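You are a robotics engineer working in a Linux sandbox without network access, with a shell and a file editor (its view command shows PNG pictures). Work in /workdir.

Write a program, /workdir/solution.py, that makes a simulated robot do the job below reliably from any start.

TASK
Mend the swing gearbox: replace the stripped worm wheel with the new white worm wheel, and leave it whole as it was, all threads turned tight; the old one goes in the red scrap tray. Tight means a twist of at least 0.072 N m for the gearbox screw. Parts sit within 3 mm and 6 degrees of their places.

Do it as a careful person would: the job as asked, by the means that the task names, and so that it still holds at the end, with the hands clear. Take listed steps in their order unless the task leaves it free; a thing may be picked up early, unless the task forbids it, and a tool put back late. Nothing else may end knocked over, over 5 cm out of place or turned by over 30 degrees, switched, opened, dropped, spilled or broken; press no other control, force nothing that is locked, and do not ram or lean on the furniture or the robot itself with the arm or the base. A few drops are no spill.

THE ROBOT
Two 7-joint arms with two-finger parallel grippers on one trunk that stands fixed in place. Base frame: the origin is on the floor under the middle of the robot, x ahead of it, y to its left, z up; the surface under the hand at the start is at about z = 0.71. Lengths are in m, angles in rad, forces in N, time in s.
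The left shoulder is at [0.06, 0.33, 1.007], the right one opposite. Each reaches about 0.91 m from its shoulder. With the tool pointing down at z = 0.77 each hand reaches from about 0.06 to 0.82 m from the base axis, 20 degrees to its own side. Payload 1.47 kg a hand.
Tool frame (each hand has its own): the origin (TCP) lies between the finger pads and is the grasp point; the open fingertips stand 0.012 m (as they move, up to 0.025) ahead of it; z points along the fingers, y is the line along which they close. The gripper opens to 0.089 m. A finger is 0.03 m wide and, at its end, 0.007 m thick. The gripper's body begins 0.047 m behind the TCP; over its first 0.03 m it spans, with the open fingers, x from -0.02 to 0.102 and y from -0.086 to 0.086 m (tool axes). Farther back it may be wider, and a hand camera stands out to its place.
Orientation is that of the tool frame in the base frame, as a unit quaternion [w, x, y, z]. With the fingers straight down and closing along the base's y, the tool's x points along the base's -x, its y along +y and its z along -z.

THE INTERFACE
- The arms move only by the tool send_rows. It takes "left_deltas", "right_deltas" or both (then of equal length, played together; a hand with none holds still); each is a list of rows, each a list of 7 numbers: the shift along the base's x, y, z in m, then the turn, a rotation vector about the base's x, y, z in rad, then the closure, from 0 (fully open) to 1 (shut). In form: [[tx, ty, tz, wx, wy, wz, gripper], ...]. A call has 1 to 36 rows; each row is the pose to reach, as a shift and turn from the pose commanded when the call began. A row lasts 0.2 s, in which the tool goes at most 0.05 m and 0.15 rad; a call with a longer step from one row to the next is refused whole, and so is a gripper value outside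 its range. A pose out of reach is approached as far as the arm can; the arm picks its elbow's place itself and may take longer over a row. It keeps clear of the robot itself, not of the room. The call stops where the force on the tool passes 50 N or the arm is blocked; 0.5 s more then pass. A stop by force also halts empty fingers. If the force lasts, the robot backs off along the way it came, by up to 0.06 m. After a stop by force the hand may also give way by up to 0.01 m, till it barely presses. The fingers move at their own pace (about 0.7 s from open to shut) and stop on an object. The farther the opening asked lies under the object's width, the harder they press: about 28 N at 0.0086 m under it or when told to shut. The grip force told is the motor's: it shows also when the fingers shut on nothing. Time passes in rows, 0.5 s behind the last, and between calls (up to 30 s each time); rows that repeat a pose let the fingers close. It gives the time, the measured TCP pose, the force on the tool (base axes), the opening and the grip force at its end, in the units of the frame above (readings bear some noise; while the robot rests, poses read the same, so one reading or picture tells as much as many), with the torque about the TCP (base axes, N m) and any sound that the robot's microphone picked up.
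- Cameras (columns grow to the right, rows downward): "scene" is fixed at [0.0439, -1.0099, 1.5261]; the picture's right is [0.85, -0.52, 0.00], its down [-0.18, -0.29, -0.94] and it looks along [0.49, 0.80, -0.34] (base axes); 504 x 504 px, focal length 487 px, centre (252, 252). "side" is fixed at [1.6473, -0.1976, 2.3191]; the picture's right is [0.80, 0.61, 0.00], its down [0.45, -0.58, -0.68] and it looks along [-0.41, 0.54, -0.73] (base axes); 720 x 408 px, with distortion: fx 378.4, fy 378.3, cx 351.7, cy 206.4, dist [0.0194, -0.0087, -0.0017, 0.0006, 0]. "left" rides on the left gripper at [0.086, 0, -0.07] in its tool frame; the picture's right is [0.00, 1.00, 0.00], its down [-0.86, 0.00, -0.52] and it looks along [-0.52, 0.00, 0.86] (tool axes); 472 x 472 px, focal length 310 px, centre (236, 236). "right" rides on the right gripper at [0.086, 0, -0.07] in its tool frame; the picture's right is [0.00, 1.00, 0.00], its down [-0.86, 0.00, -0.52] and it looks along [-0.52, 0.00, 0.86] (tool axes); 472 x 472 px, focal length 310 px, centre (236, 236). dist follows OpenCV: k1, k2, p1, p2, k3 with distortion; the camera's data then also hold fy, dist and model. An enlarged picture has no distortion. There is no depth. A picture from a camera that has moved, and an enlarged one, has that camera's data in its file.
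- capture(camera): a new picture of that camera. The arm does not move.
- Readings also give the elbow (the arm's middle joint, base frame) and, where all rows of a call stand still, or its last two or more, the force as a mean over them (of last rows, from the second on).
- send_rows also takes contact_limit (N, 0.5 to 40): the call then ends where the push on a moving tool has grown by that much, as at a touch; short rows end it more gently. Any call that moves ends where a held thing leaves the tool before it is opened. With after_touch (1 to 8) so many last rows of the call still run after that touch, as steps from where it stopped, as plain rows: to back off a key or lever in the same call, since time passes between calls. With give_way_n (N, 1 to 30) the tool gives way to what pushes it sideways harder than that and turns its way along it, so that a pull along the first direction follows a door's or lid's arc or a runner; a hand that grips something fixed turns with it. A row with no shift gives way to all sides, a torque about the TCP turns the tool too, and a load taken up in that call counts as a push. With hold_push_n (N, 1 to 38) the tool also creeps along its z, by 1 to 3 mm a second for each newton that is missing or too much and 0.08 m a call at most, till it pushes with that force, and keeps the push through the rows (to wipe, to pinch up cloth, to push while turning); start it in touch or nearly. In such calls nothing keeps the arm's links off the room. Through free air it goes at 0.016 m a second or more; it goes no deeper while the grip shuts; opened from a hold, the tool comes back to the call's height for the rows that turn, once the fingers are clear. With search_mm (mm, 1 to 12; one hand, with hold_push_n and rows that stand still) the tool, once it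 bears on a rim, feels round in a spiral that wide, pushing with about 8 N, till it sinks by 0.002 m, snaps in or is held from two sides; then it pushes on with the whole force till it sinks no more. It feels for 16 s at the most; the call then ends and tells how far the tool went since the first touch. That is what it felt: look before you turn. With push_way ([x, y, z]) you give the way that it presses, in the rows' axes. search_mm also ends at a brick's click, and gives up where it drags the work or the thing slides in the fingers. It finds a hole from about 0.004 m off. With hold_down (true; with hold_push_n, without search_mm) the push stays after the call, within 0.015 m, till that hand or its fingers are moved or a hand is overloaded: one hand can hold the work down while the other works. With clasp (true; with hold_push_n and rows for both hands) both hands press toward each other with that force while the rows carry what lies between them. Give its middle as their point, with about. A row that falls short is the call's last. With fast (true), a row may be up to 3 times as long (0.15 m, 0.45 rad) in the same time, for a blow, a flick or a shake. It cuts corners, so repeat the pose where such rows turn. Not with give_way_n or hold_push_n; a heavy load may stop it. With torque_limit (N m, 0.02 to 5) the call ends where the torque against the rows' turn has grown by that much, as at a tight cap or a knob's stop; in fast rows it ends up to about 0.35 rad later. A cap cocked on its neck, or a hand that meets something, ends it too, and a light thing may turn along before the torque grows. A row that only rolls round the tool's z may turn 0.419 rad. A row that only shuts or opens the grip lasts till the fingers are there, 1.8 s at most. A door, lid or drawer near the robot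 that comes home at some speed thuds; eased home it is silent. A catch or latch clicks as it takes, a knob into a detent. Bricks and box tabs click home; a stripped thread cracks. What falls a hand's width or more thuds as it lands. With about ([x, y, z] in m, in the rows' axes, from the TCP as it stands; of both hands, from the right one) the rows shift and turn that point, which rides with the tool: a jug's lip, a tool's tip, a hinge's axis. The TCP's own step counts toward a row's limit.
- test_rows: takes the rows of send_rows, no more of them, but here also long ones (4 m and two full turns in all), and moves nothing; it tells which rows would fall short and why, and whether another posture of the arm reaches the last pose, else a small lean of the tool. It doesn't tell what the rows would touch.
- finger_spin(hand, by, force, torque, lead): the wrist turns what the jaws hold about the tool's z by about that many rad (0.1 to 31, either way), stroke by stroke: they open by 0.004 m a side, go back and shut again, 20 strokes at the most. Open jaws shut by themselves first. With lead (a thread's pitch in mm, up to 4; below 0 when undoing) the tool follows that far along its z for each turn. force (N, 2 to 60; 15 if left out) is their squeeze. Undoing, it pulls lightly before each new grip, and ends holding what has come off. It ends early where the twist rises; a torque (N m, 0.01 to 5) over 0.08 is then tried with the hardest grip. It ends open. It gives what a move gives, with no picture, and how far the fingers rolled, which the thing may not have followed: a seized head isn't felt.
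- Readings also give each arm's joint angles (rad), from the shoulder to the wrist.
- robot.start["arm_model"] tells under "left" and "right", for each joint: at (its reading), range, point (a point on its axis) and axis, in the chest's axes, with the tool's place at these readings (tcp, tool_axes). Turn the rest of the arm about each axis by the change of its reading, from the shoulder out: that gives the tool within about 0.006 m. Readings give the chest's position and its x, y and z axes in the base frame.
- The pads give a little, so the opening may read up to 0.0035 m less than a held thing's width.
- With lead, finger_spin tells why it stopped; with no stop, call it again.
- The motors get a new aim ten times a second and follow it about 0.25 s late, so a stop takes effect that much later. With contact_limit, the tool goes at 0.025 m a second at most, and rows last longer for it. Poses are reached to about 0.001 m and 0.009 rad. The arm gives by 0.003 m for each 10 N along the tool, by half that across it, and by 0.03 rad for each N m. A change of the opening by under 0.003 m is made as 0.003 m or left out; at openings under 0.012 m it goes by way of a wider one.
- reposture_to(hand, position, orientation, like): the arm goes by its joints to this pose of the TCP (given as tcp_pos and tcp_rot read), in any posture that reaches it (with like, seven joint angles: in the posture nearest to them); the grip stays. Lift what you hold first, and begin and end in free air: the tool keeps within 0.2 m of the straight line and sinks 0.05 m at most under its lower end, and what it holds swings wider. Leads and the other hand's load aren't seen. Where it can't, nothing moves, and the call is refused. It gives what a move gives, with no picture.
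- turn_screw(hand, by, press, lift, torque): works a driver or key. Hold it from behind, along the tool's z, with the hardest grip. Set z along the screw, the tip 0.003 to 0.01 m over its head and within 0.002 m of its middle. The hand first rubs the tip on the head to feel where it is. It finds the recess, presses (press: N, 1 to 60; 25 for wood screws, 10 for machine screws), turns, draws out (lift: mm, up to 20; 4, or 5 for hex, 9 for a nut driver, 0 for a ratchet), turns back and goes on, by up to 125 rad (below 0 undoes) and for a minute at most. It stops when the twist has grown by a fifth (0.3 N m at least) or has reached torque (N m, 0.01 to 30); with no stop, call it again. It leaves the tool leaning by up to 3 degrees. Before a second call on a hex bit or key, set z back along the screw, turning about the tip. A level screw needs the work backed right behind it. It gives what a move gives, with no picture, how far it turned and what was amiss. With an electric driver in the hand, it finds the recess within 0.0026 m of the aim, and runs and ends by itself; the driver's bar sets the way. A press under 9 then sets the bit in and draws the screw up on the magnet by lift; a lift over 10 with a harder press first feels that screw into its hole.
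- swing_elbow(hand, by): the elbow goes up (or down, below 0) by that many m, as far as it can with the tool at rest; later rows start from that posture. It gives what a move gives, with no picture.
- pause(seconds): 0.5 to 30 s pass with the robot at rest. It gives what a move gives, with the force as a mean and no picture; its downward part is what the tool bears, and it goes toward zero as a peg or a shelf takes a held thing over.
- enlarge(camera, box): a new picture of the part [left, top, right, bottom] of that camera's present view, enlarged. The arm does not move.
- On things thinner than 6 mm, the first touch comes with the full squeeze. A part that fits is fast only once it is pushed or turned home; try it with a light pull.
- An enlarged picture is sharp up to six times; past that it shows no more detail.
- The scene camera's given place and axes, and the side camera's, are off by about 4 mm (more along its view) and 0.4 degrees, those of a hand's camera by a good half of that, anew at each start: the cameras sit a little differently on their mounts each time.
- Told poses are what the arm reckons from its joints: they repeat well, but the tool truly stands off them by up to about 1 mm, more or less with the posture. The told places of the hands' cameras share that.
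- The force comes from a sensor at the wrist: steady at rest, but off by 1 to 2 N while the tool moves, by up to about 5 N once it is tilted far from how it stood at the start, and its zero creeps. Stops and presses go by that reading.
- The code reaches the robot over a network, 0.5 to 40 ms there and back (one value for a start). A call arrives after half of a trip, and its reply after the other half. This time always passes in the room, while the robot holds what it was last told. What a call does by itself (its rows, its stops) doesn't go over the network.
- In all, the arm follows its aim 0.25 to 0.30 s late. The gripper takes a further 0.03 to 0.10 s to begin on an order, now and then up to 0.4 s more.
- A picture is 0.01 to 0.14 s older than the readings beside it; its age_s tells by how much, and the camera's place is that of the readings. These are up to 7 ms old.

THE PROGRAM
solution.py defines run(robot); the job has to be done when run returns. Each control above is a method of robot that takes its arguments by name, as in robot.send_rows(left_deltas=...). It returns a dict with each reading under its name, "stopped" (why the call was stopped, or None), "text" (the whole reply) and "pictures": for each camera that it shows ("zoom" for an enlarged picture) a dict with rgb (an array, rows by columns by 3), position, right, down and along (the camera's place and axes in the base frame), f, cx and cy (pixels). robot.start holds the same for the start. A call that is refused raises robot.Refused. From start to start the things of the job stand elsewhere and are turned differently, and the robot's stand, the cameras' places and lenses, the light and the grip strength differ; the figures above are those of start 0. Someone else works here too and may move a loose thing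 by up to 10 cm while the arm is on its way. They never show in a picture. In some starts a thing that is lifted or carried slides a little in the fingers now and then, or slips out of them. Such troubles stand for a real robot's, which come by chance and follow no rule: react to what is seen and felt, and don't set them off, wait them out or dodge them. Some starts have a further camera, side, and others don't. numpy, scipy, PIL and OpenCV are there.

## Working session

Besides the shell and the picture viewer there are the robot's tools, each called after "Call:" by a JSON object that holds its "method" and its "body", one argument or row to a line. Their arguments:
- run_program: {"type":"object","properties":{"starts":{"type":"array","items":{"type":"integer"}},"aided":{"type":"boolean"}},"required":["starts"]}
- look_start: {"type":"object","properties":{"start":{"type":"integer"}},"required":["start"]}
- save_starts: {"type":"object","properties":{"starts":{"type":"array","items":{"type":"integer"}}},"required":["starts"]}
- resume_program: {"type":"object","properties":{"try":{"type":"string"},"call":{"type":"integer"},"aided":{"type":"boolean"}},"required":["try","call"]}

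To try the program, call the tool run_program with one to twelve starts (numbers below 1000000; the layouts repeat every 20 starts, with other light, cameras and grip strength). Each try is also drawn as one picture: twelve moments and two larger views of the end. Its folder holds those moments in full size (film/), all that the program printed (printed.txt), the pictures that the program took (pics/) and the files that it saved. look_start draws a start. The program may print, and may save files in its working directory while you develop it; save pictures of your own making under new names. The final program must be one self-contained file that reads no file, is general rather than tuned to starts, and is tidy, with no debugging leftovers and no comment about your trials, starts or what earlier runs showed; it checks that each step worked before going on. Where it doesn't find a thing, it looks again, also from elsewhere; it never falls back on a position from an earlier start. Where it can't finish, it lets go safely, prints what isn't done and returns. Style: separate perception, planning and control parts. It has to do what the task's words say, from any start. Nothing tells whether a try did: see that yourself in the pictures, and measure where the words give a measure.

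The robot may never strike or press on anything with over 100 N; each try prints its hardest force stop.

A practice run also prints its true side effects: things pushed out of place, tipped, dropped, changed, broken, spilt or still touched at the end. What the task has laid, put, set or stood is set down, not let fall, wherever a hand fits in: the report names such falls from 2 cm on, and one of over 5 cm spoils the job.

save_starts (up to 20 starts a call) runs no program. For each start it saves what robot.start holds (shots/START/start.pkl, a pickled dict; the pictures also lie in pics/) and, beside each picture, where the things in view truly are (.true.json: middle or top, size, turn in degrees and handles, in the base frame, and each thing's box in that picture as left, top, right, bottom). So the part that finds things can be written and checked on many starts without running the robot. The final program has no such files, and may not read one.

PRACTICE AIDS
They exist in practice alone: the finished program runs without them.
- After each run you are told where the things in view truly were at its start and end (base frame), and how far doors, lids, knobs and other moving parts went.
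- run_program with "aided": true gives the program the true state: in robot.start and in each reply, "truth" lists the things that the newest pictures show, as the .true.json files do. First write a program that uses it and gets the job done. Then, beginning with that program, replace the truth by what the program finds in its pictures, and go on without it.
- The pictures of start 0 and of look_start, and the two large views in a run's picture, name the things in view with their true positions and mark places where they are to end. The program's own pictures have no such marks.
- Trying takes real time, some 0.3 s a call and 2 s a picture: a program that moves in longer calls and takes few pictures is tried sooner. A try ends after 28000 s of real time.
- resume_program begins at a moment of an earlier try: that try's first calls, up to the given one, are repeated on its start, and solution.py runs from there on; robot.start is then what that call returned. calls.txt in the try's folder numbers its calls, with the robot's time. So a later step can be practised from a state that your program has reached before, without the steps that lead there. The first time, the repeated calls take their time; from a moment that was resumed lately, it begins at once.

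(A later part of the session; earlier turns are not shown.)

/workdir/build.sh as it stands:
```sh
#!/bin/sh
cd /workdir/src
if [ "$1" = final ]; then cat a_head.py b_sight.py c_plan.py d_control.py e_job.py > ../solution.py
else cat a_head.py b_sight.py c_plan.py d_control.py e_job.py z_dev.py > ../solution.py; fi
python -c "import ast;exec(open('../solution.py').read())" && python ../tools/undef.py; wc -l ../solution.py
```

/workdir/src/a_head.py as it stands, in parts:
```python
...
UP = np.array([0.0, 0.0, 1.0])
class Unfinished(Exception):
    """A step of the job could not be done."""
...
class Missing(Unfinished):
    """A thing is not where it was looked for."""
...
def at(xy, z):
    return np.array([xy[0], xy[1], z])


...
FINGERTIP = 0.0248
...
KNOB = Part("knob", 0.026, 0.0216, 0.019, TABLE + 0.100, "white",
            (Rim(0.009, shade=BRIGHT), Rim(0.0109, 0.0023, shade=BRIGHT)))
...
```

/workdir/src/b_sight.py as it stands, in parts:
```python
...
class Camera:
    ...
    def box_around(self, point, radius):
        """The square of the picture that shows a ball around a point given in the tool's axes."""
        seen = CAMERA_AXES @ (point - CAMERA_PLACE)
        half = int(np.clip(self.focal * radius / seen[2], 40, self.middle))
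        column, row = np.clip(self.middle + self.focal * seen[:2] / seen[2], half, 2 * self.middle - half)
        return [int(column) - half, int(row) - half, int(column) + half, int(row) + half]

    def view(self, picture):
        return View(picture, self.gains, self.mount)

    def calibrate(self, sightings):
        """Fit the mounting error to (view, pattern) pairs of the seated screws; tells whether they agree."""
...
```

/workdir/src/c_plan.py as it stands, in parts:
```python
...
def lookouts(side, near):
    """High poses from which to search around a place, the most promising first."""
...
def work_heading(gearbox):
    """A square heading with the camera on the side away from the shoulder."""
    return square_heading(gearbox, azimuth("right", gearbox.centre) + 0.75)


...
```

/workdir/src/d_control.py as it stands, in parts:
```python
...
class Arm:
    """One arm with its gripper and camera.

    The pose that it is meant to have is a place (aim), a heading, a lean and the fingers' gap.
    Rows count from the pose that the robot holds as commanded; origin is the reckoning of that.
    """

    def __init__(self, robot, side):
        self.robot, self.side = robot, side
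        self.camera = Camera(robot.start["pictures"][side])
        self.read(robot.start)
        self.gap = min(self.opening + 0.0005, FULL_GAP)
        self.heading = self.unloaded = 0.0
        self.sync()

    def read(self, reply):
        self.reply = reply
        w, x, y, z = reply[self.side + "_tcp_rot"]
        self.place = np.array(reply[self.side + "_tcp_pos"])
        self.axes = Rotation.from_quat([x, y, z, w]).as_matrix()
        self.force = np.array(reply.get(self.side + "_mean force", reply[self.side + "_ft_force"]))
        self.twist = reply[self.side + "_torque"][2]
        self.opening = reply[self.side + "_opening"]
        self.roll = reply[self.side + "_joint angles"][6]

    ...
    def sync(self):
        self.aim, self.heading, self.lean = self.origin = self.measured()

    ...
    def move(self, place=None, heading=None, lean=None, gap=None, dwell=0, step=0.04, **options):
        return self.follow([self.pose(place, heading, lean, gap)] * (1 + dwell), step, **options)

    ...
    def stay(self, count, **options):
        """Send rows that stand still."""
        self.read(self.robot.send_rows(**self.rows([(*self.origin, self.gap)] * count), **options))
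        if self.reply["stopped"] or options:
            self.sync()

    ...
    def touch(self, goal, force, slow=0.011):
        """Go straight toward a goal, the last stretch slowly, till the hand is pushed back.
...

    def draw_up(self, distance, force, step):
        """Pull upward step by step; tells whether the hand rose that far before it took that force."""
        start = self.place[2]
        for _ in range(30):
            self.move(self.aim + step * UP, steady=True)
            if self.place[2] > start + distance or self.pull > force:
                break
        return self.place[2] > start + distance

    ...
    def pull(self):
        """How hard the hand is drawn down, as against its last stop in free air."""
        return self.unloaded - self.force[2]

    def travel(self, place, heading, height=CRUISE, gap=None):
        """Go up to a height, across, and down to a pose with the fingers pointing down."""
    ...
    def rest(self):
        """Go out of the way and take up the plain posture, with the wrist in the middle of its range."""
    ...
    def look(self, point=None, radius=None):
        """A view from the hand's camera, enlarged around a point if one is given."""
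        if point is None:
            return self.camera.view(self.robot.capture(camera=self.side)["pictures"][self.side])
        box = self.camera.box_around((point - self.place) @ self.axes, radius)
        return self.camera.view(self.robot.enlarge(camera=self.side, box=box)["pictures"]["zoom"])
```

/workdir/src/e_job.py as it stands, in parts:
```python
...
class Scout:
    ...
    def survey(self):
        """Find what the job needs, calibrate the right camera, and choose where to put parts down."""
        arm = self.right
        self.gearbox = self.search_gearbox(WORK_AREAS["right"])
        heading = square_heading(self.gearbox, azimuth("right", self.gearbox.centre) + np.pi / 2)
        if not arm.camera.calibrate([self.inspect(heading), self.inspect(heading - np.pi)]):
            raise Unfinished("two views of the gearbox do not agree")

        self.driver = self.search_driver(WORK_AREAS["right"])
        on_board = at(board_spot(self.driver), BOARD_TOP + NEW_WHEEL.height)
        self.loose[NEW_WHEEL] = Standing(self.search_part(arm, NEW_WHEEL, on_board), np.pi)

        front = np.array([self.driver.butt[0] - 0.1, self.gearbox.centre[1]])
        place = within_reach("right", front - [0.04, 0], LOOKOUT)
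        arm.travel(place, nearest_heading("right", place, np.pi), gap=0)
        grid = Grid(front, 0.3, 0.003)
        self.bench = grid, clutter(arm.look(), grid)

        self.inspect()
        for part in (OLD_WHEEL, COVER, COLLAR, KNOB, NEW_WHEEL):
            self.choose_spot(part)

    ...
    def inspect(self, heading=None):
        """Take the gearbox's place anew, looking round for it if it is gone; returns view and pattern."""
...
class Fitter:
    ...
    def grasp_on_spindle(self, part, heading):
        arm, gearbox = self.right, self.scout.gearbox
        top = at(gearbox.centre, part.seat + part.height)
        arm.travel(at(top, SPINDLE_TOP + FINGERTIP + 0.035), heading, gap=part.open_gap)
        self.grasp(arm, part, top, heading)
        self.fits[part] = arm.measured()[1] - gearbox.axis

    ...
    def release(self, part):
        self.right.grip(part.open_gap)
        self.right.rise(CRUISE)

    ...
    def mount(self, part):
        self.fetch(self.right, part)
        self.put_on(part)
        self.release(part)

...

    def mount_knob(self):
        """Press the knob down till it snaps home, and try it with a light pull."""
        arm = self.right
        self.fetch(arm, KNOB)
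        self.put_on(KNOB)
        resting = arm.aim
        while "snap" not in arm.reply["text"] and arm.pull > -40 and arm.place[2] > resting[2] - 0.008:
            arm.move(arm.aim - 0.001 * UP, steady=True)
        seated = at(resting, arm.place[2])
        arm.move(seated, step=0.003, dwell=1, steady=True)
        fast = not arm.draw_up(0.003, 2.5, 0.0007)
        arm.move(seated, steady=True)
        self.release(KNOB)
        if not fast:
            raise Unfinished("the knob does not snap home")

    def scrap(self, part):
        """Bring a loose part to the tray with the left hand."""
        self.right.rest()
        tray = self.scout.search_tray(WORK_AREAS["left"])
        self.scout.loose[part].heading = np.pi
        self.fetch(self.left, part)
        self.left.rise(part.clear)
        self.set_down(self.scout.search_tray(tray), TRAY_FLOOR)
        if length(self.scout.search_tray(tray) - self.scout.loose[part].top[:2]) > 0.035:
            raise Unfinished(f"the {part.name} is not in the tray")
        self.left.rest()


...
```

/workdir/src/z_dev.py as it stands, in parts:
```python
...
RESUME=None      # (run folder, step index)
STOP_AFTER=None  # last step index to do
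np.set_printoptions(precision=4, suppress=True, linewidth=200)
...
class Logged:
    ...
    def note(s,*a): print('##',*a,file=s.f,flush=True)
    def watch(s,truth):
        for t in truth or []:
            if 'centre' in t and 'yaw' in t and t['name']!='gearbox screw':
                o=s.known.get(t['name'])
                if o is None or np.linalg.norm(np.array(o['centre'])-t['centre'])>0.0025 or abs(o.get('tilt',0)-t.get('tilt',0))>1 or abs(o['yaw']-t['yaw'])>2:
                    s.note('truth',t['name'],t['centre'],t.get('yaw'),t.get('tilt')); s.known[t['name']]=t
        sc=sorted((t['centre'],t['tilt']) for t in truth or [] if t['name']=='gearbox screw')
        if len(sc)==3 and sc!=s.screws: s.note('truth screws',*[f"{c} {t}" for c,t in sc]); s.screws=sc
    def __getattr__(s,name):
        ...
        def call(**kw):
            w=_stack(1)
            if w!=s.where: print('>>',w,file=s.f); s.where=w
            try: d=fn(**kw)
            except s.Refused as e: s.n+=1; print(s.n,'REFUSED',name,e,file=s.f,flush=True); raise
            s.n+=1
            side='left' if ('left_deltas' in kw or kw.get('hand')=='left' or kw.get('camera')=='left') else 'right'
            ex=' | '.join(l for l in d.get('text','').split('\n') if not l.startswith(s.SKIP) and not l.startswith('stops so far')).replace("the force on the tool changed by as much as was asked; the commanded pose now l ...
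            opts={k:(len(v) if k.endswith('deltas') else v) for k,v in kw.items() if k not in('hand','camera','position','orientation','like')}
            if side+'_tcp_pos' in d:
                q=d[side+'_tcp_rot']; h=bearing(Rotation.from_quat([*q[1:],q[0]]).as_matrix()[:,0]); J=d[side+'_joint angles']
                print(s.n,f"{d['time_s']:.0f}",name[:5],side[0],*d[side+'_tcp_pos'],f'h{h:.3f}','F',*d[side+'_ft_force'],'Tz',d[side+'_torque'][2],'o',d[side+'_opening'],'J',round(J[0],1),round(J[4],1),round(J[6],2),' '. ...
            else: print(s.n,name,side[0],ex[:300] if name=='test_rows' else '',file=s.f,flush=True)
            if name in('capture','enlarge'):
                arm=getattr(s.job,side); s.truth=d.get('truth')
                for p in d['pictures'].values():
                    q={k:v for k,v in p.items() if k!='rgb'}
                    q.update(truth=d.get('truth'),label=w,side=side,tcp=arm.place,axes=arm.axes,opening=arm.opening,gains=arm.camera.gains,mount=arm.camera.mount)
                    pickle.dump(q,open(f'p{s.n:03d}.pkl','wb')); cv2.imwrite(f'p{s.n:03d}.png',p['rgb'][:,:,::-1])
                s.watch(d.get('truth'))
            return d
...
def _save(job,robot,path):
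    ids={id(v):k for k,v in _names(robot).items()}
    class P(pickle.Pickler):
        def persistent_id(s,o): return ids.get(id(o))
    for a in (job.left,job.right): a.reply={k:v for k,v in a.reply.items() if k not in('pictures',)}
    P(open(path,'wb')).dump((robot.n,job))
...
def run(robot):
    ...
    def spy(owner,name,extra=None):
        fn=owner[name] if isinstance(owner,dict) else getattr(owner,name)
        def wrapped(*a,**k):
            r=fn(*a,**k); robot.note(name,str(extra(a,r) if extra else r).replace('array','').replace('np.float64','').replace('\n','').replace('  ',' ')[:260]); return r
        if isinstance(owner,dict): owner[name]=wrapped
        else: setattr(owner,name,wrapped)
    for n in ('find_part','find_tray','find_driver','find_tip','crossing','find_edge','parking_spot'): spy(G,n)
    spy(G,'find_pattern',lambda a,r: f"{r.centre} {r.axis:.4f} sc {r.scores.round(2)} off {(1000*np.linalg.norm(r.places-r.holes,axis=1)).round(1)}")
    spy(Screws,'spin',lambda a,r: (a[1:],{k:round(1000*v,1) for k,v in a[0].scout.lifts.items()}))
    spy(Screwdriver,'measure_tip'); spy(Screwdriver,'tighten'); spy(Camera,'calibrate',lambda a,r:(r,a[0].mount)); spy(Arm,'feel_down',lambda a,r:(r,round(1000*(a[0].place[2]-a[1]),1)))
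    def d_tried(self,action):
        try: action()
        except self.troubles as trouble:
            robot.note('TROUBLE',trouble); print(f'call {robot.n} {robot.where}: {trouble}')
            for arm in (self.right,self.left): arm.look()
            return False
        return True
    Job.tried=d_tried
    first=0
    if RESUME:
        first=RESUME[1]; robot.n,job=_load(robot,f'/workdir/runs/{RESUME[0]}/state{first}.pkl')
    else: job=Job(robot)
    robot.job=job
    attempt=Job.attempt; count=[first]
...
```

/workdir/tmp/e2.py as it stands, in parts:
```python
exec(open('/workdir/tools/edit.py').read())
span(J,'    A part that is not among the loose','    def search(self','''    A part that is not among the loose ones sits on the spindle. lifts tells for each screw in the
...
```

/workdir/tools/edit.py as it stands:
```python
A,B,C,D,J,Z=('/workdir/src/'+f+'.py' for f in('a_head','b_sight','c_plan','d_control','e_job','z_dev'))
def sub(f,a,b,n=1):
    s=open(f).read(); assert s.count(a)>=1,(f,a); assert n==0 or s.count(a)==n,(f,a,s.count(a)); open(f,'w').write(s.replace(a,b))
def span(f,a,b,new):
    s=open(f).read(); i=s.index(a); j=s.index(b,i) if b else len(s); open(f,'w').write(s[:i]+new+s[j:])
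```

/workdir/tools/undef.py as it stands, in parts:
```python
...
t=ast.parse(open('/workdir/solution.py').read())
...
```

```bash
cd /workdir && cat > tmp/e3.py <<'E'
exec(open('/workdir/tools/edit.py').read())
# level by touch
sub(D,'''    Rows count from the pose that the robot holds as commanded; origin is the reckoning of that.
''','''    Rows count from the pose that the robot holds as commanded; origin is the reckoning of that.
    level is how much too high the robot tells the hand's places.
''')
sub(D,'''        self.read(robot.start)
        self.gap =''','''        self.level = 0.0
        self.read(robot.start)
        self.gap =''')
sub(D,'''self.place = np.array(reply[self.side + "_tcp_pos"])''','''self.place = reply[self.side + "_tcp_pos"] - self.level * UP''')
span(D,'        if point is None:\n            return self.camera.view',None,'''        if point is None:
            picture = self.robot.capture(camera=self.side)["pictures"][self.side]
        else:
            box = self.camera.box_around((point - self.place) @ self.axes, radius)
            picture = self.robot.enlarge(camera=self.side, box=box)["pictures"]["zoom"]
        return self.camera.view({**picture, "position": picture["position"] - self.level * UP})
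''')
sub(D,'    def draw_up(','''    def feel_top(self, top, heading):
        """Bring the shut fingers down on a thing's top; returns how much higher it is felt."""
        self.travel(top + (FINGERTIP + 0.012) * UP, heading, gap=0)
        if not self.touch(top + (FINGERTIP - 0.008) * UP, 2, slow=0.016):
            raise Missing("the fingers did not meet what they felt for")
        return self.place[2] - FINGERTIP - top[2]

    def press(self, force, sound):
        """Press down step by step, giving way sideways, till a sound comes or the push is that hard."""
        for _ in range(45):
            if sound in self.reply["text"] or -self.pull > force:
                break
            self.move(self.aim + at(0.0001 * self.force, -0.001), steady=True)
        self.move(self.place + 0.004 * UP, step=0.004, steady=True)

    def draw_up(''')
sub(J,'''        if not arm.camera.calibrate(''','''        arm.level += arm.feel_top(at(self.gearbox.centre, KNOB.seat + KNOB.height), heading)
        arm.stay(1)
        arm.sync()
        if not arm.camera.calibrate(''')
span(J,'    def mount_knob','    def scrap(self','''    def mount_knob(self):
        """Set the knob on the spindle, press on it till it snaps home, and try it with a light pull."""
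        arm = self.right
        if KNOB in self.scout.loose:
            self.mount(KNOB)
        gearbox = self.scout.inspect()[1]
        arm.feel_top(at(gearbox.centre, KNOB.seat + KNOB.height), work_heading(gearbox))
        arm.press(40, "snap")
        self.grasp_on_spindle(KNOB, arm.heading)
        seated = arm.aim
        fast = not arm.draw_up(0.003, 3, 0.0007)
        arm.move(seated, steady=True)
        self.release(KNOB)
        if not fast:
            raise Unfinished("the knob does not snap home")

''')
sub(Z,"q.update(truth=","q['position']=q['position']-arm.level*UP\n                    q.update(truth=")
sub(Z,"spy(Screwdriver,'measure_tip');","spy(Arm,'feel_top'); spy(Screwdriver,'measure_tip');")
sub(Z,'''            for arm in (self.right,self.left): arm.look()
''','''            for arm in (self.right,self.left): arm.look()
            if isinstance(trouble,Slipped) and SLIP_STOP:
                _save(self,robot,'state99.pkl'); robot.note('STEP',99,'after call',robot.n)
                arm=self.left if 'left hand' in str(trouble) else self.right
                arm.stay(5); xy=arm.place[:2].copy()
                (self.right if arm is self.left else self.left).rest()
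                for place,heading in list(lookouts(arm.side,xy))[:3]: arm.travel(place,heading); arm.look()
                raise Exception('slip stop')
''')
sub(Z,"STOP_AFTER=None","SLIP_STOP=True\nSTOP_AFTER=None")
sub(Z,"if len(sc)==3 and sc!=s.screws","if sc and sc!=s.screws")
sub(Z,"sc=sorted((t['centre'],t['tilt'])","sc=sorted((t['centre'],t['tilt'])")
E
python tmp/e3.py && ./build.sh && grep -n "def read" -A12 src/d_control.py
```

```text
undefined [] unused ['persistent_id', 'persistent_load']
1760 ../solution.py
23:    def read(self, reply):
24-        self.reply = reply
25-        w, x, y, z = reply[self.side + "_tcp_rot"]
26-        self.place = reply[self.side + "_tcp_pos"] - self.level * UP
27-        self.axes = Rotation.from_quat([x, y, z, w]).as_matrix()
28-        self.force = np.array(reply.get(self.side + "_mean force", reply[self.side + "_ft_force"]))
29-        self.twist = reply[self.side + "_torque"][2]
30-        self.opening = reply[self.side + "_opening"]
31-        self.roll = reply[self.side + "_joint angles"][6]
32-
33-    def measured(self):
34-        """The place, heading and lean as read; the wrist's roll tells which way round it stands."""
35-        pivot = np.cross(-UP, self.axes[:, 2])
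```

Call:
{"method": "run_program", "body": {
  "starts": [122,132,140,141,143,144,145,146,147,148,149,150],
  "aided": true
}}

```text
start 122: the program ran to its end; ended at 1255 s after 589 calls; force stops 0; side effects: none; picture: runs/030_start122/film.png
truly, at the start (base frame, m): pedestal fan motor middle [0.529, 0.009, 0.766], turned -91.0 degrees; white worm wheel middle [0.673, -0.203, 0.736], turned -73.0 degrees; black gearbox cover middle [0.528, -0.041, 0.788], turned -91.0 degrees; gearbox screw middle [0.498, -0.011, 0.773], turned -91.0 degrees; gearbox screw middle [0.497, -0.071, 0.773], turned -91.0 degrees; gearbox screw middle [0.559, -0.072, 0.773], turned -91.0 degrees; cream pull knob middle [0.528, -0.041, 0.823], turned -91.0 degrees; gear scrap top [0.621, 0.181, 0.714], turned -91.0 degrees; red scrap tray middle [0.621, 0.181, 0.722], turned -91.0 degrees; blue screwdriver middle [0.567, -0.24, 0.733], turned -90.0 degrees; copper wire middle [0.73, 0.433, 0.718]; gearbox leaflet middle [0.806, 0.002, 0.844], turned -90.0 degrees; gear board middle [0.615, -0.24, 0.721], turned -90.0 degrees
truly, at the end (base frame, m): pedestal fan motor middle [0.529, 0.008, 0.766], turned -92.0 degrees; white worm wheel middle [0.527, -0.042, 0.772], turned -137.0 degrees; black gearbox cover middle [0.527, -0.042, 0.788], turned -92.0 degrees; gearbox screw middle [0.497, -0.011, 0.773], turned -162.0 degrees; gearbox screw middle [0.496, -0.071, 0.773], turned -171.0 degrees; gearbox screw middle [0.558, -0.072, 0.773], turned -157.0 degrees; cream pull knob middle [0.527, -0.042, 0.823], turned -92.0 degrees; stripped worm wheel middle [0.621, 0.18, 0.732], turned -68.0 degrees; gear scrap top [0.621, 0.181, 0.714],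 turned -91.0 degrees; blue screwdriver middle [0.568, -0.242, 0.733], turned -90.0 degrees; gear board middle [0.615, -0.24, 0.721], turned -90.0 degrees
truly, parts that move: red side cutters handle turns from 0 (shut) to 38 (open) degrees: -0 at the start, -0 to -0 on the way, -0 at the end
call 504 mount_knob>mount>fetch>pick_up>grasp>grip>stay[knob]: the fingers did not find the knob
The gearbox is mended.
calls 589 cpu 23

start 132: the program ran to its end; ended at 226 s after 114 calls; force stops 0; side effects: none; picture: runs/030_start132/film.png
truly, at the start (base frame, m): pedestal fan motor middle [0.61, -0.054, 0.766], turned -92.0 degrees; white worm wheel middle [0.667, -0.273, 0.736], turned 34.0 degrees; black gearbox cover middle [0.608, -0.104, 0.788], turned -93.0 degrees; gearbox screw middle [0.578, -0.073, 0.773], turned -92.0 degrees; gearbox screw middle [0.575, -0.133, 0.773], turned -92.0 degrees; gearbox screw middle [0.637, -0.136, 0.773], turned -92.0 degrees; cream pull knob middle [0.608, -0.104, 0.823], turned -92.0 degrees; gear scrap top [0.622, 0.143, 0.714], turned -85.0 degrees; blue screwdriver middle [0.562, -0.295, 0.733], turned -90.0 degrees; red scrap tray middle [0.622, 0.143, 0.722], turned -85.0 degrees; gear board middle [0.61, -0.296, 0.721], turned -90.0 degrees
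truly, at the end (base frame, m): pedestal fan motor middle [0.61, -0.054, 0.766], turned -93.0 degrees; white worm wheel middle [0.411, -0.183, 0.728], turned 35.0 degrees; brass clutch collar middle [0.608, -0.104, 0.795], turned -93.0 degrees; black gearbox cover middle [0.608, -0.104, 0.788], turned -93.0 degrees; gearbox screw middle [0.614, -0.223, 0.725], turned -45.0 degrees; gearbox screw middle [0.575, -0.133, 0.773], turned -92.0 degrees; gearbox screw middle [0.637, -0.136, 0.773], turned -92.0 degrees; cream pull knob middle [0.404, -0.108, 0.723], turned -91.0 degrees; gear scrap top [0.622, 0.143, 0.714], turned -85.0 degrees; blue screwdriver middle [0.562, -0.295, 0.733], turned -90.0 degrees; gear board middle [0.61, -0.296, 0.721], turned -90.0 degrees; cotton thread middle [0.846, -0.275, 0.71]; gearbox leaflet middle [0.806, -0.048, 0.844], turned -90.0 degrees
truly, parts that move: red side cutters handle turns from 0 (shut) to 38 (open) degrees: -0 at the start, -0 to -0 on the way, -0 at the end
call 102 take_out>park>inspect_rack>sight>travel: what the right hand held has slipped from it
CRASH Exception('slip stop') 114 
calls 114 cpu 6

start 140: the program ran to its end; ended at 939 s after 436 calls; force stops 0; side effects: none; picture: runs/030_start140/film.png
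truly, at the start (base frame, m): pedestal fan motor middle [0.497, -0.101, 0.766], turned -88.0 degrees; white worm wheel middle [0.536, -0.286, 0.736], turned 135.0 degrees; black gearbox cover middle [0.498, -0.151, 0.788], turned -88.0 degrees; gearbox screw middle [0.466, -0.122, 0.773], turned -88.0 degrees; gearbox screw middle [0.468, -0.182, 0.773], turned -88.0 degrees; gearbox screw middle [0.53, -0.18, 0.773], turned -88.0 degrees; cream pull knob middle [0.498, -0.151, 0.823], turned -88.0 degrees; gear scrap top [0.509, 0.087, 0.714], turned -80.0 degrees; red scrap tray middle [0.509, 0.087, 0.722], turned -80.0 degrees; blue screwdriver middle [0.467, -0.34, 0.733], turned -90.0 degrees; gearbox leaflet middle [0.706, -0.098, 0.844], turned -90.0 degrees; gear board middle [0.515, -0.34, 0.721], turned -90.0 degrees; copper wire middle [0.63, 0.333, 0.718]
truly, at the end (base frame, m): pedestal fan motor middle [0.497, -0.102, 0.766], turned -88.0 degrees; white worm wheel middle [0.498, -0.152, 0.772], turned 80.0 degrees; brass clutch collar middle [0.498, -0.152, 0.795], turned -91.0 degrees; black gearbox cover middle [0.498, -0.151, 0.79], turned -88.0 degrees; gearbox screw middle [0.466, -0.123, 0.773], turned 20.0 degrees; gearbox screw middle [0.468, -0.183, 0.773], turned 12.0 degrees; gearbox screw middle [0.53, -0.181, 0.778], turned -133.0 degrees; cream pull knob middle [0.386, -0.337, 0.723], turned -88.0 degrees; stripped worm wheel middle [0.512, 0.09, 0.732], turned -77.0 degrees; gear scrap top [0.509, 0.087, 0.714], turned -80.0 degrees; blue screwdriver middle [0.467, -0.34, 0.733], turned -90.0 degrees; gear board middle [0.515, -0.34, 0.721], turned -90.0 degrees; wire spool middle [0.35, 0.794, 0.785], turned -90.0 degrees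; copper wire middle [0.63, 0.333, 0.718]
truly, parts that move: red side cutters handle turns from 0 (shut) to 38 (open) degrees: -0 at the start, -0 to -0 on the way, -0 at the end
call 384 put_in>spin>touch: the fingers do not get down around a screw's head
call 398 put_in>spin>touch: the fingers do not get down around a screw's head
call 412 put_in>spin>touch: the fingers do not get down around a screw's head
call 426 put_in>spin>touch: the fingers do not get down around a screw's head
Not done: put in screw 3; turn the screws tight; put the screwdriver back; press on the knob.
calls 436 cpu 20

start 141: the program ran to its end; ended at 1410 s after 664 calls; force stops 0; side effects: none; picture: runs/030_start141/film.png
truly, at the start (base frame, m): pedestal fan motor middle [0.665, 0.045, 0.766], turned -90.0 degrees; white worm wheel middle [0.717, -0.14, 0.736], turned 73.0 degrees; black gearbox cover middle [0.665, -0.005, 0.788], turned -90.0 degrees; gearbox screw middle [0.634, -0.035, 0.773], turned -90.0 degrees; cream pull knob middle [0.665, -0.005, 0.823], turned -90.0 degrees; gear scrap top [0.676, 0.24, 0.714], turned -76.0 degrees; blue screwdriver middle [0.612, -0.187, 0.733], turned -88.0 degrees
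truly, at the end (base frame, m): pedestal fan motor middle [0.666, 0.045, 0.766], turned -89.0 degrees; white worm wheel middle [0.667, -0.005, 0.772], turned 8.0 degrees; black gearbox cover middle [0.666, -0.006, 0.788], turned -89.0 degrees; gearbox screw middle [0.635, 0.024, 0.773], turned -178.0 degrees; gearbox screw middle [0.636, -0.036, 0.773], turned 175.0 degrees; gearbox screw middle [0.698, -0.035, 0.773], turned -172.0 degrees; cream pull knob middle [0.667, -0.005, 0.823], turned -89.0 degrees; gear scrap top [0.676, 0.24, 0.714], turned -76.0 degrees
truly, parts that move: red side cutters handle turns from 0 (shut) to 38 (open) degrees: -0 at the start, -0 to -0 on the way, -0 at the end
call 474 tighten>tighten>aim_at>measure_tip>travel: the right arm does not reach [ 0.647 -0.182  0.924]
call 567 put_back>put_down>hand_to_left>travel: the right arm does not reach [ 0.59  -0.002  1.06 ]
call 572 let_go>put_down>hand_to_left>travel: the right arm does not reach [ 0.59  -0.002  1.06 ]
call 575 let_go>put_down>hand_to_left>travel: the right arm does not reach [ 0.59  -0.002  1.06 ]
The gearbox is mended.
calls 664 cpu 24

start 143: the program ran to its end; ended at 548 s after 239 calls; force stops 0; side effects: none; picture: runs/030_start143/film.png
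truly, at the start (base frame, m): pedestal fan motor middle [0.458, -0.098, 0.766], turned -83.0 degrees; white worm wheel middle [0.616, -0.312, 0.736], turned 158.0 degrees; black gearbox cover middle [0.464, -0.148, 0.788], turned -83.0 degrees; gearbox screw middle [0.43, -0.122, 0.773], turned -83.0 degrees; gearbox screw middle [0.437, -0.181, 0.773], turned -83.0 degrees; gearbox screw middle [0.499, -0.174, 0.773], turned -83.0 degrees; cream pull knob middle [0.464, -0.148, 0.823], turned -83.0 degrees; gear scrap top [0.612, 0.05, 0.714], turned -91.0 degrees; blue screwdriver middle [0.564, -0.341, 0.733], turned -90.0 degrees; gear board middle [0.612, -0.342, 0.721], turned -90.0 degrees; red scrap tray middle [0.612, 0.05, 0.722], turned -91.0 degrees; gearbox leaflet middle [0.806, -0.098, 0.844], turned -90.0 degrees
truly, at the end (base frame, m): pedestal fan motor middle [0.458, -0.099, 0.766], turned -84.0 degrees; white worm wheel middle [0.472, -0.423, 0.728], turned 142.0 degrees; brass clutch collar middle [0.599, -0.126, 0.715], turned -84.0 degrees; black gearbox cover middle [0.451, -0.315, 0.725], turned -85.0 degrees; gearbox screw middle [0.657, -0.359, 0.725], turned 170.0 degrees; gearbox screw middle [0.656, -0.391, 0.725], turned 94.0 degrees; cream pull knob middle [0.358, -0.375, 0.723], turned -83.0 degrees; stripped worm wheel middle [0.418, -0.249, 0.728], turned -78.0 degrees; gear scrap top [0.612, 0.05, 0.714], turned -91.0 degrees; blue screwdriver middle [0.564, -0.341, 0.733], turned -90.0 degrees; gear board middle [0.612, -0.342, 0.721], turned -90.0 degrees
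call 227 scrap>rise[stripped wheel]: what the left hand held has slipped from it
CRASH Exception('slip stop') 239 
calls 239 cpu 11

start 144: the program ran to its end; ended at 1198 s after 544 calls; force stops 0; side effects: none; picture: runs/030_start144/film.png
truly, at the start (base frame, m): pedestal fan motor middle [0.469, -0.052, 0.766], turned -97.0 degrees; white worm wheel middle [0.53, -0.282, 0.736], turned -29.0 degrees; black gearbox cover middle [0.464, -0.101, 0.788], turned -97.0 degrees; gearbox screw middle [0.436, -0.068, 0.773], turned -97.0 degrees; gearbox screw middle [0.429, -0.128, 0.773], turned -97.0 degrees; gearbox screw middle [0.491, -0.135, 0.773], turned -97.0 degrees; cream pull knob middle [0.464, -0.101, 0.823], turned -97.0 degrees; gear scrap top [0.523, 0.143, 0.714], turned -90.0 degrees; red scrap tray middle [0.523, 0.143, 0.722], turned -90.0 degrees; blue screwdriver middle [0.467, -0.29, 0.733], turned -90.0 degrees; gear board middle [0.515, -0.29, 0.721], turned -90.0 degrees; gearbox leaflet middle [0.706, -0.048, 0.844], turned -90.0 degrees; copper wire middle [0.63, 0.383, 0.718]
truly, at the end (base frame, m): pedestal fan motor middle [0.469, -0.052, 0.766], turned -97.0 degrees; white worm wheel middle [0.464, -0.102, 0.772], turned -91.0 degrees; black gearbox cover middle [0.463, -0.102, 0.788], turned -96.0 degrees; gearbox screw middle [0.436, -0.069, 0.773], turned -173.0 degrees; gearbox screw middle [0.429, -0.128, 0.773], turned -166.0 degrees; gearbox screw middle [0.491, -0.135, 0.773], turned 166.0 degrees; cream pull knob middle [0.464, -0.102, 0.823], turned -96.0 degrees; gear scrap top [0.523, 0.143, 0.714], turned -90.0 degrees; blue screwdriver middle [0.467, -0.291, 0.733], turned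 -90.0 degrees; gear board middle [0.515, -0.29, 0.721], turned -90.0 degrees; copper wire middle [0.63, 0.383, 0.718]; wire spool middle [0.35, 0.844, 0.785], turned -90.0 degrees
truly, parts that move: red side cutters handle turns from 0 (shut) to 38 (open) degrees: -0 at the start, -0 to -0 on the way, -0 at the end
The gearbox is mended.
calls 544 cpu 21

start 145: the program ran to its end; ended at 982 s after 465 calls; force stops 0; side effects: none; picture: runs/030_start145/film.png
truly, at the start (base frame, m): pedestal fan motor middle [0.538, 0.051, 0.766], turned -95.0 degrees; white worm wheel middle [0.61, -0.142, 0.736], turned -1.0 degrees; black gearbox cover middle [0.534, 0.001, 0.788], turned -95.0 degrees; gearbox screw middle [0.506, 0.033, 0.773], turned -95.0 degrees; gearbox screw middle [0.5, -0.026, 0.773], turned -95.0 degrees; gearbox screw middle [0.562, -0.032, 0.773], turned -95.0 degrees; cream pull knob middle [0.534, 0.001, 0.823], turned -95.0 degrees; gear scrap top [0.624, 0.239, 0.714], turned -79.0 degrees; blue screwdriver middle [0.561, -0.203, 0.733], turned -92.0 degrees; gear board middle [0.609, -0.205, 0.721], turned -92.0 degrees; red scrap tray middle [0.624, 0.239, 0.722], turned -79.0 degrees; gearbox leaflet middle [0.806, 0.052, 0.844], turned -90.0 degrees
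truly, at the end (base frame, m): pedestal fan motor middle [0.537, 0.049, 0.766], turned -95.0 degrees; white worm wheel middle [0.532, -0.001, 0.772], turned -76.0 degrees; brass clutch collar middle [0.533, -0.001, 0.795], turned -96.0 degrees; black gearbox cover middle [0.533, 0.0, 0.79], turned -94.0 degrees; gearbox screw middle [0.504, 0.032, 0.773], turned 21.0 degrees; gearbox screw middle [0.499, -0.028, 0.773], turned 29.0 degrees; gearbox screw middle [0.561, -0.033, 0.778], turned -152.0 degrees; cream pull knob middle [0.409, 0.135, 0.723], turned -95.0 degrees; stripped worm wheel middle [0.624, 0.243, 0.732], turned -65.0 degrees; gear scrap top [0.624, 0.239, 0.714], turned -79.0 degrees; blue screwdriver middle [0.561, -0.203, 0.733], turned -92.0 degrees
call 413 put_in>spin>touch: the fingers do not get down around a screw's head
call 427 put_in>spin>touch: the fingers do not get down around a screw's head
call 441 put_in>spin>touch: the fingers do not get down around a screw's head
call 455 put_in>spin>touch: the fingers do not get down around a screw's head
Not done: put in screw 3; turn the screws tight; put the screwdriver back; press on the knob.
calls 465 cpu 19

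start 146: the program ran to its end; ended at 974 s after 485 calls; force stops 0; side effects: none; picture: runs/030_start146/film.png
truly, at the start (base frame, m): pedestal fan motor middle [0.503, -0.058, 0.766], turned -91.0 degrees; white worm wheel middle [0.524, -0.291, 0.736], turned 8.0 degrees; black gearbox cover middle [0.502, -0.108, 0.788], turned -91.0 degrees; gearbox screw middle [0.472, -0.077, 0.773], turned -91.0 degrees; gearbox screw middle [0.47, -0.137, 0.773], turned -91.0 degrees; gearbox screw middle [0.532, -0.138, 0.773], turned -91.0 degrees; cream pull knob middle [0.502, -0.108, 0.823], turned -91.0 degrees; gear scrap top [0.525, 0.121, 0.714], turned -87.0 degrees; blue screwdriver middle [0.467, -0.29, 0.733], turned -90.0 degrees; gear board middle [0.515, -0.29, 0.721], turned -90.0 degrees; red scrap tray middle [0.525, 0.121, 0.722], turned -87.0 degrees; gearbox leaflet middle [0.706, -0.048, 0.844], turned -90.0 degrees; copper wire middle [0.63, 0.383, 0.718]
truly, at the end (base frame, m): pedestal fan motor middle [0.503, -0.059, 0.766], turned -90.0 degrees; white worm wheel middle [0.503, -0.109, 0.772], turned -44.0 degrees; brass clutch collar middle [0.502, -0.109, 0.795], turned -87.0 degrees; black gearbox cover middle [0.503, -0.109, 0.79], turned -90.0 degrees; gearbox screw middle [0.472, -0.079, 0.773], turned 11.0 degrees; gearbox screw middle [0.471, -0.139, 0.773], turned 7.0 degrees; gearbox screw middle [0.533, -0.139, 0.778], turned -139.0 degrees; cream pull knob middle [0.382, -0.257, 0.723], turned -91.0 degrees; gear scrap top [0.525, 0.121, 0.714], turned -87.0 degrees; blue screwdriver middle [0.467, -0.29, 0.733], turned -90.0 degrees; gear board middle [0.515, -0.29, 0.721], turned -90.0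 degrees; wire spool middle [0.35, 0.844, 0.785], turned -90.0 degrees
truly, parts that move: red side cutters handle turns from 0 (shut) to 38 (open) degrees: -0 at the start, -0 to -0 on the way, -0 at the end
call 433 put_in>spin>touch: the fingers do not get down around a screw's head
call 447 put_in>spin>touch: the fingers do not get down around a screw's head
call 461 put_in>spin>touch: the fingers do not get down around a screw's head
call 475 put_in>spin>touch: the fingers do not get down around a screw's head
Not done: put in screw 3; turn the screws tight; put the screwdriver back; press on the knob.
calls 485 cpu 20

start 147: the program ran to its end; ended at 1275 s after 619 calls; force stops 0; side effects: none; picture: runs/030_start147/film.png
truly, at the start (base frame, m): pedestal fan motor middle [0.499, 0.0, 0.766], turned -88.0 degrees; white worm wheel middle [0.616, -0.232, 0.736], turned -180.0 degrees; black gearbox cover middle [0.501, -0.05, 0.788], turned -88.0 degrees; gearbox screw middle [0.469, -0.022, 0.773], turned -88.0 degrees; gearbox screw middle [0.471, -0.082, 0.773], turned -88.0 degrees; gearbox screw middle [0.533, -0.079, 0.773], turned -88.0 degrees; cream pull knob middle [0.501, -0.05, 0.823], turned -88.0 degrees; gear scrap top [0.611, 0.193, 0.714], turned -81.0 degrees; blue screwdriver middle [0.567, -0.24, 0.733], turned -90.0 degrees; gear board middle [0.615, -0.24, 0.721], turned -90.0 degrees; red scrap tray middle [0.611, 0.193, 0.722], turned -81.0 degrees; gearbox leaflet middle [0.806, 0.002, 0.844], turned -90.0 degrees
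truly, at the end (base frame, m): pedestal fan motor middle [0.498, -0.001, 0.766], turned -88.0 degrees; white worm wheel middle [0.5, -0.051, 0.772], turned 122.0 degrees; black gearbox cover middle [0.5, -0.051, 0.788], turned -88.0 degrees; gearbox screw middle [0.354, -0.137, 0.713], turned 153.0 degrees; gearbox screw middle [0.532, -0.08, 0.773], turned -40.0 degrees; cream pull knob middle [0.362, 0.024, 0.723], turned -87.0 degrees; stripped worm wheel middle [0.611, 0.195, 0.732], turned -62.0 degrees; gear scrap top [0.611, 0.193, 0.714], turned -81.0 degrees; blue screwdriver middle [0.577, -0.248, 0.732], turned -98.0 degrees; gear board middle [0.615, -0.24, 0.721], turned -90.0 degrees; gearbox leaflet middle [0.806, 0.002, 0.844], turned -90.0 degrees; cotton thread middle [0.846, -0.225, 0.71]
truly, parts that move: red side cutters handle turns from 0 (shut) to 38 (open) degrees: -0 at the start, -0 to -0 on the way, -0 at the end
call 456 tighten>tighten>aim_at: a screw's head is not to be seen
call 521 tighten>tighten>aim_at: a screw's head is not to be seen
call 586 tighten>tighten>aim_at: a screw's head is not to be seen
call 607 let_go>put_down>lay_down: what the right hand held has slipped from it
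CRASH Exception('slip stop') 619 let_go
calls 619 cpu 22

start 148: the program ran to its end; ended at 1013 s after 456 calls; force stops 0; side effects: none; picture: runs/030_start148/film.png
truly, at the start (base frame, m): pedestal fan motor middle [0.462, -0.046, 0.766], turned -42.0 degrees; white worm wheel middle [0.529, -0.261, 0.736], turned 18.0 degrees; black gearbox cover middle [0.499, -0.08, 0.788], turned -42.0 degrees; gearbox screw middle [0.456, -0.083, 0.773], turned -42.0 degrees; gearbox screw middle [0.501, -0.123, 0.773], turned -42.0 degrees; gearbox screw middle [0.542, -0.077, 0.773], turned -42.0 degrees; cream pull knob middle [0.499, -0.08, 0.823], turned -42.0 degrees; gear scrap top [0.515, 0.133, 0.714], turned -90.0 degrees; gear board middle [0.512, -0.296, 0.721], turned -89.0 degrees; blue screwdriver middle [0.464, -0.298, 0.733], turned -89.0 degrees; red scrap tray middle [0.515, 0.133, 0.722], turned -90.0 degrees; gearbox leaflet middle [0.706, -0.048, 0.844], turned -90.0 degrees; copper wire middle [0.63, 0.383, 0.718]
truly, at the end (base frame, m): pedestal fan motor middle [0.462, -0.047, 0.766], turned -42.0 degrees; white worm wheel middle [0.5, -0.081, 0.772], turned -85.0 degrees; black gearbox cover middle [0.5, -0.081, 0.788], turned -41.0 degrees; gearbox screw middle [0.457, -0.084, 0.773], turned -113.0 degrees; gearbox screw middle [0.501, -0.124, 0.773], turned 9.0 degrees; gearbox screw middle [0.543, -0.077, 0.773], turned 14.0 degrees; cream pull knob middle [0.371, -0.273, 0.723], turned -42.0 degrees; stripped worm wheel middle [0.514, 0.134, 0.732], turned -31.0 degrees; gear scrap top [0.515, 0.133, 0.714], turned -90.0 degrees; blue screwdriver middle [0.484, -0.304, 0.728], turned 92.0 degrees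; gear board middle [0.51, -0.296, 0.721], turned -89.0 degrees; gearbox leaflet middle [0.706, -0.048, 0.844], turned -90.0 degrees; cotton thread middle [0.746, -0.275, 0.71]; copper wire middle [0.63, 0.383, 0.718]; wire spool middle [0.35, 0.844, 0.785], turned -90.0 degrees
truly, parts that move: red side cutters handle turns from 0 (shut) to 38 (open) degrees: -0 at the start, -0 to -0 on the way, -0 at the end
call 444 tighten>tighten>aim_at>measure_tip>travel: what the right hand held has slipped from it
CRASH Exception('slip stop') 456 
calls 456 cpu 19

start 149: the program ran to its end; ended at 983 s after 477 calls; force stops 0; side effects: none; picture: runs/030_start149/film.png
truly, at the start (base frame, m): pedestal fan motor middle [0.475, -0.043, 0.766], turned -94.0 degrees; white worm wheel middle [0.569, -0.257, 0.736], turned -99.0 degrees; black gearbox cover middle [0.472, -0.093, 0.788], turned -94.0 degrees; gearbox screw middle [0.443, -0.061, 0.773], turned -94.0 degrees; gearbox screw middle [0.439, -0.121, 0.773], turned -94.0 degrees; gearbox screw middle [0.501, -0.125, 0.773], turned -94.0 degrees; cream pull knob middle [0.472, -0.093, 0.823], turned -94.0 degrees; gear scrap top [0.568, 0.138, 0.714], turned -89.0 degrees; red scrap tray middle [0.568, 0.138, 0.722], turned -89.0 degrees; blue screwdriver middle [0.517, -0.29, 0.733], turned -90.0 degrees; gearbox leaflet middle [0.756, -0.048, 0.844], turned -90.0 degrees; gear board middle [0.565, -0.29, 0.721], turned -90.0 degrees; copper wire middle [0.68, 0.383, 0.718]
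truly, at the end (base frame, m): pedestal fan motor middle [0.475, -0.044, 0.766], turned -93.0 degrees; white worm wheel middle [0.473, -0.094, 0.772], turned -162.0 degrees; brass clutch collar middle [0.473, -0.094, 0.795], turned -93.0 degrees; black gearbox cover middle [0.473, -0.093, 0.79], turned -93.0 degrees; gearbox screw middle [0.443, -0.062, 0.773], turned 11.0 degrees; gearbox screw middle [0.44, -0.122, 0.773], turned 11.0 degrees; gearbox screw middle [0.502, -0.126, 0.778], turned -150.0 degrees; cream pull knob middle [0.342, 0.015, 0.723], turned -94.0 degrees; gear scrap top [0.568, 0.138, 0.714], turned -89.0 degrees; blue screwdriver middle [0.517, -0.29, 0.733], turned -90.0 degrees; gear board middle [0.565, -0.29, 0.721], turned -90.0 degrees
truly, parts that move: red side cutters handle turns from 0 (shut) to 38 (open) degrees: -0 at the start, -0 to -0 on the way, -0 at the end
call 227 scrap>fetch>pick_up>grasp>grip>stay[stripped wheel]: the fingers did not find the stripped wheel
call 425 put_in>spin>touch: the fingers do not get down around a screw's head
call 439 put_in>spin>touch: the fingers do not get down around a screw's head
call 453 put_in>spin>touch: the fingers do not get down around a screw's head
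call 467 put_in>spin>touch: the fingers do not get down around a screw's head
Not done: put in screw 3; turn the screws tight; put the screwdriver back; press on the knob.
calls 477 cpu 20

start 150: the program ran to its end; ended at 1247 s after 568 calls; force stops 0; side effects: none; picture: runs/030_start150/film.png
truly, at the start (base frame, m): pedestal fan motor middle [0.474, -0.006, 0.766], turned -92.0 degrees; white worm wheel middle [0.52, -0.265, 0.736], turned 132.0 degrees; black gearbox cover middle [0.472, -0.056, 0.788], turned -92.0 degrees; gearbox screw middle [0.442, -0.025, 0.773], turned -92.0 degrees; gearbox screw middle [0.44, -0.085, 0.773], turned -92.0 degrees; gearbox screw middle [0.502, -0.087, 0.773], turned -92.0 degrees; cream pull knob middle [0.472, -0.056, 0.823], turned -92.0 degrees; gear scrap top [0.518, 0.199, 0.714], turned -90.0 degrees; red scrap tray middle [0.518, 0.199, 0.722], turned -90.0 degrees; blue screwdriver middle [0.467, -0.24, 0.733], turned -90.0 degrees; gear board middle [0.515, -0.24, 0.721], turned -90.0 degrees; gearbox leaflet middle [0.706, 0.002, 0.844], turned -90.0 degrees
truly, at the end (base frame, m): pedestal fan motor middle [0.47, -0.008, 0.766], turned -93.0 degrees; white worm wheel middle [0.467, -0.058, 0.772], turned 71.0 degrees; black gearbox cover middle [0.466, -0.058, 0.788], turned -94.0 degrees; gearbox screw middle [0.438, -0.026, 0.773], turned -155.0 degrees; gearbox screw middle [0.434, -0.086, 0.773], turned -177.0 degrees; gearbox screw middle [0.496, -0.09, 0.773], turned 177.0 degrees; cream pull knob middle [0.467, -0.058, 0.823], turned -93.0 degrees; gear scrap top [0.518, 0.199, 0.714], turned -90.0 degrees; blue screwdriver middle [0.467, -0.241, 0.733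], turned -89.0 degrees; gear board middle [0.515, -0.24, 0.721], turned -90.0 degrees; red scrap tray middle [0.518, 0.199, 0.722], turned -90.0 degrees
truly, parts that move: red side cutters handle turns from 0 (shut) to 38 (open) degrees: -0 at the start, -0 to -0 on the way, -0 at the end
The gearbox is mended.
calls 568 cpu 21
```

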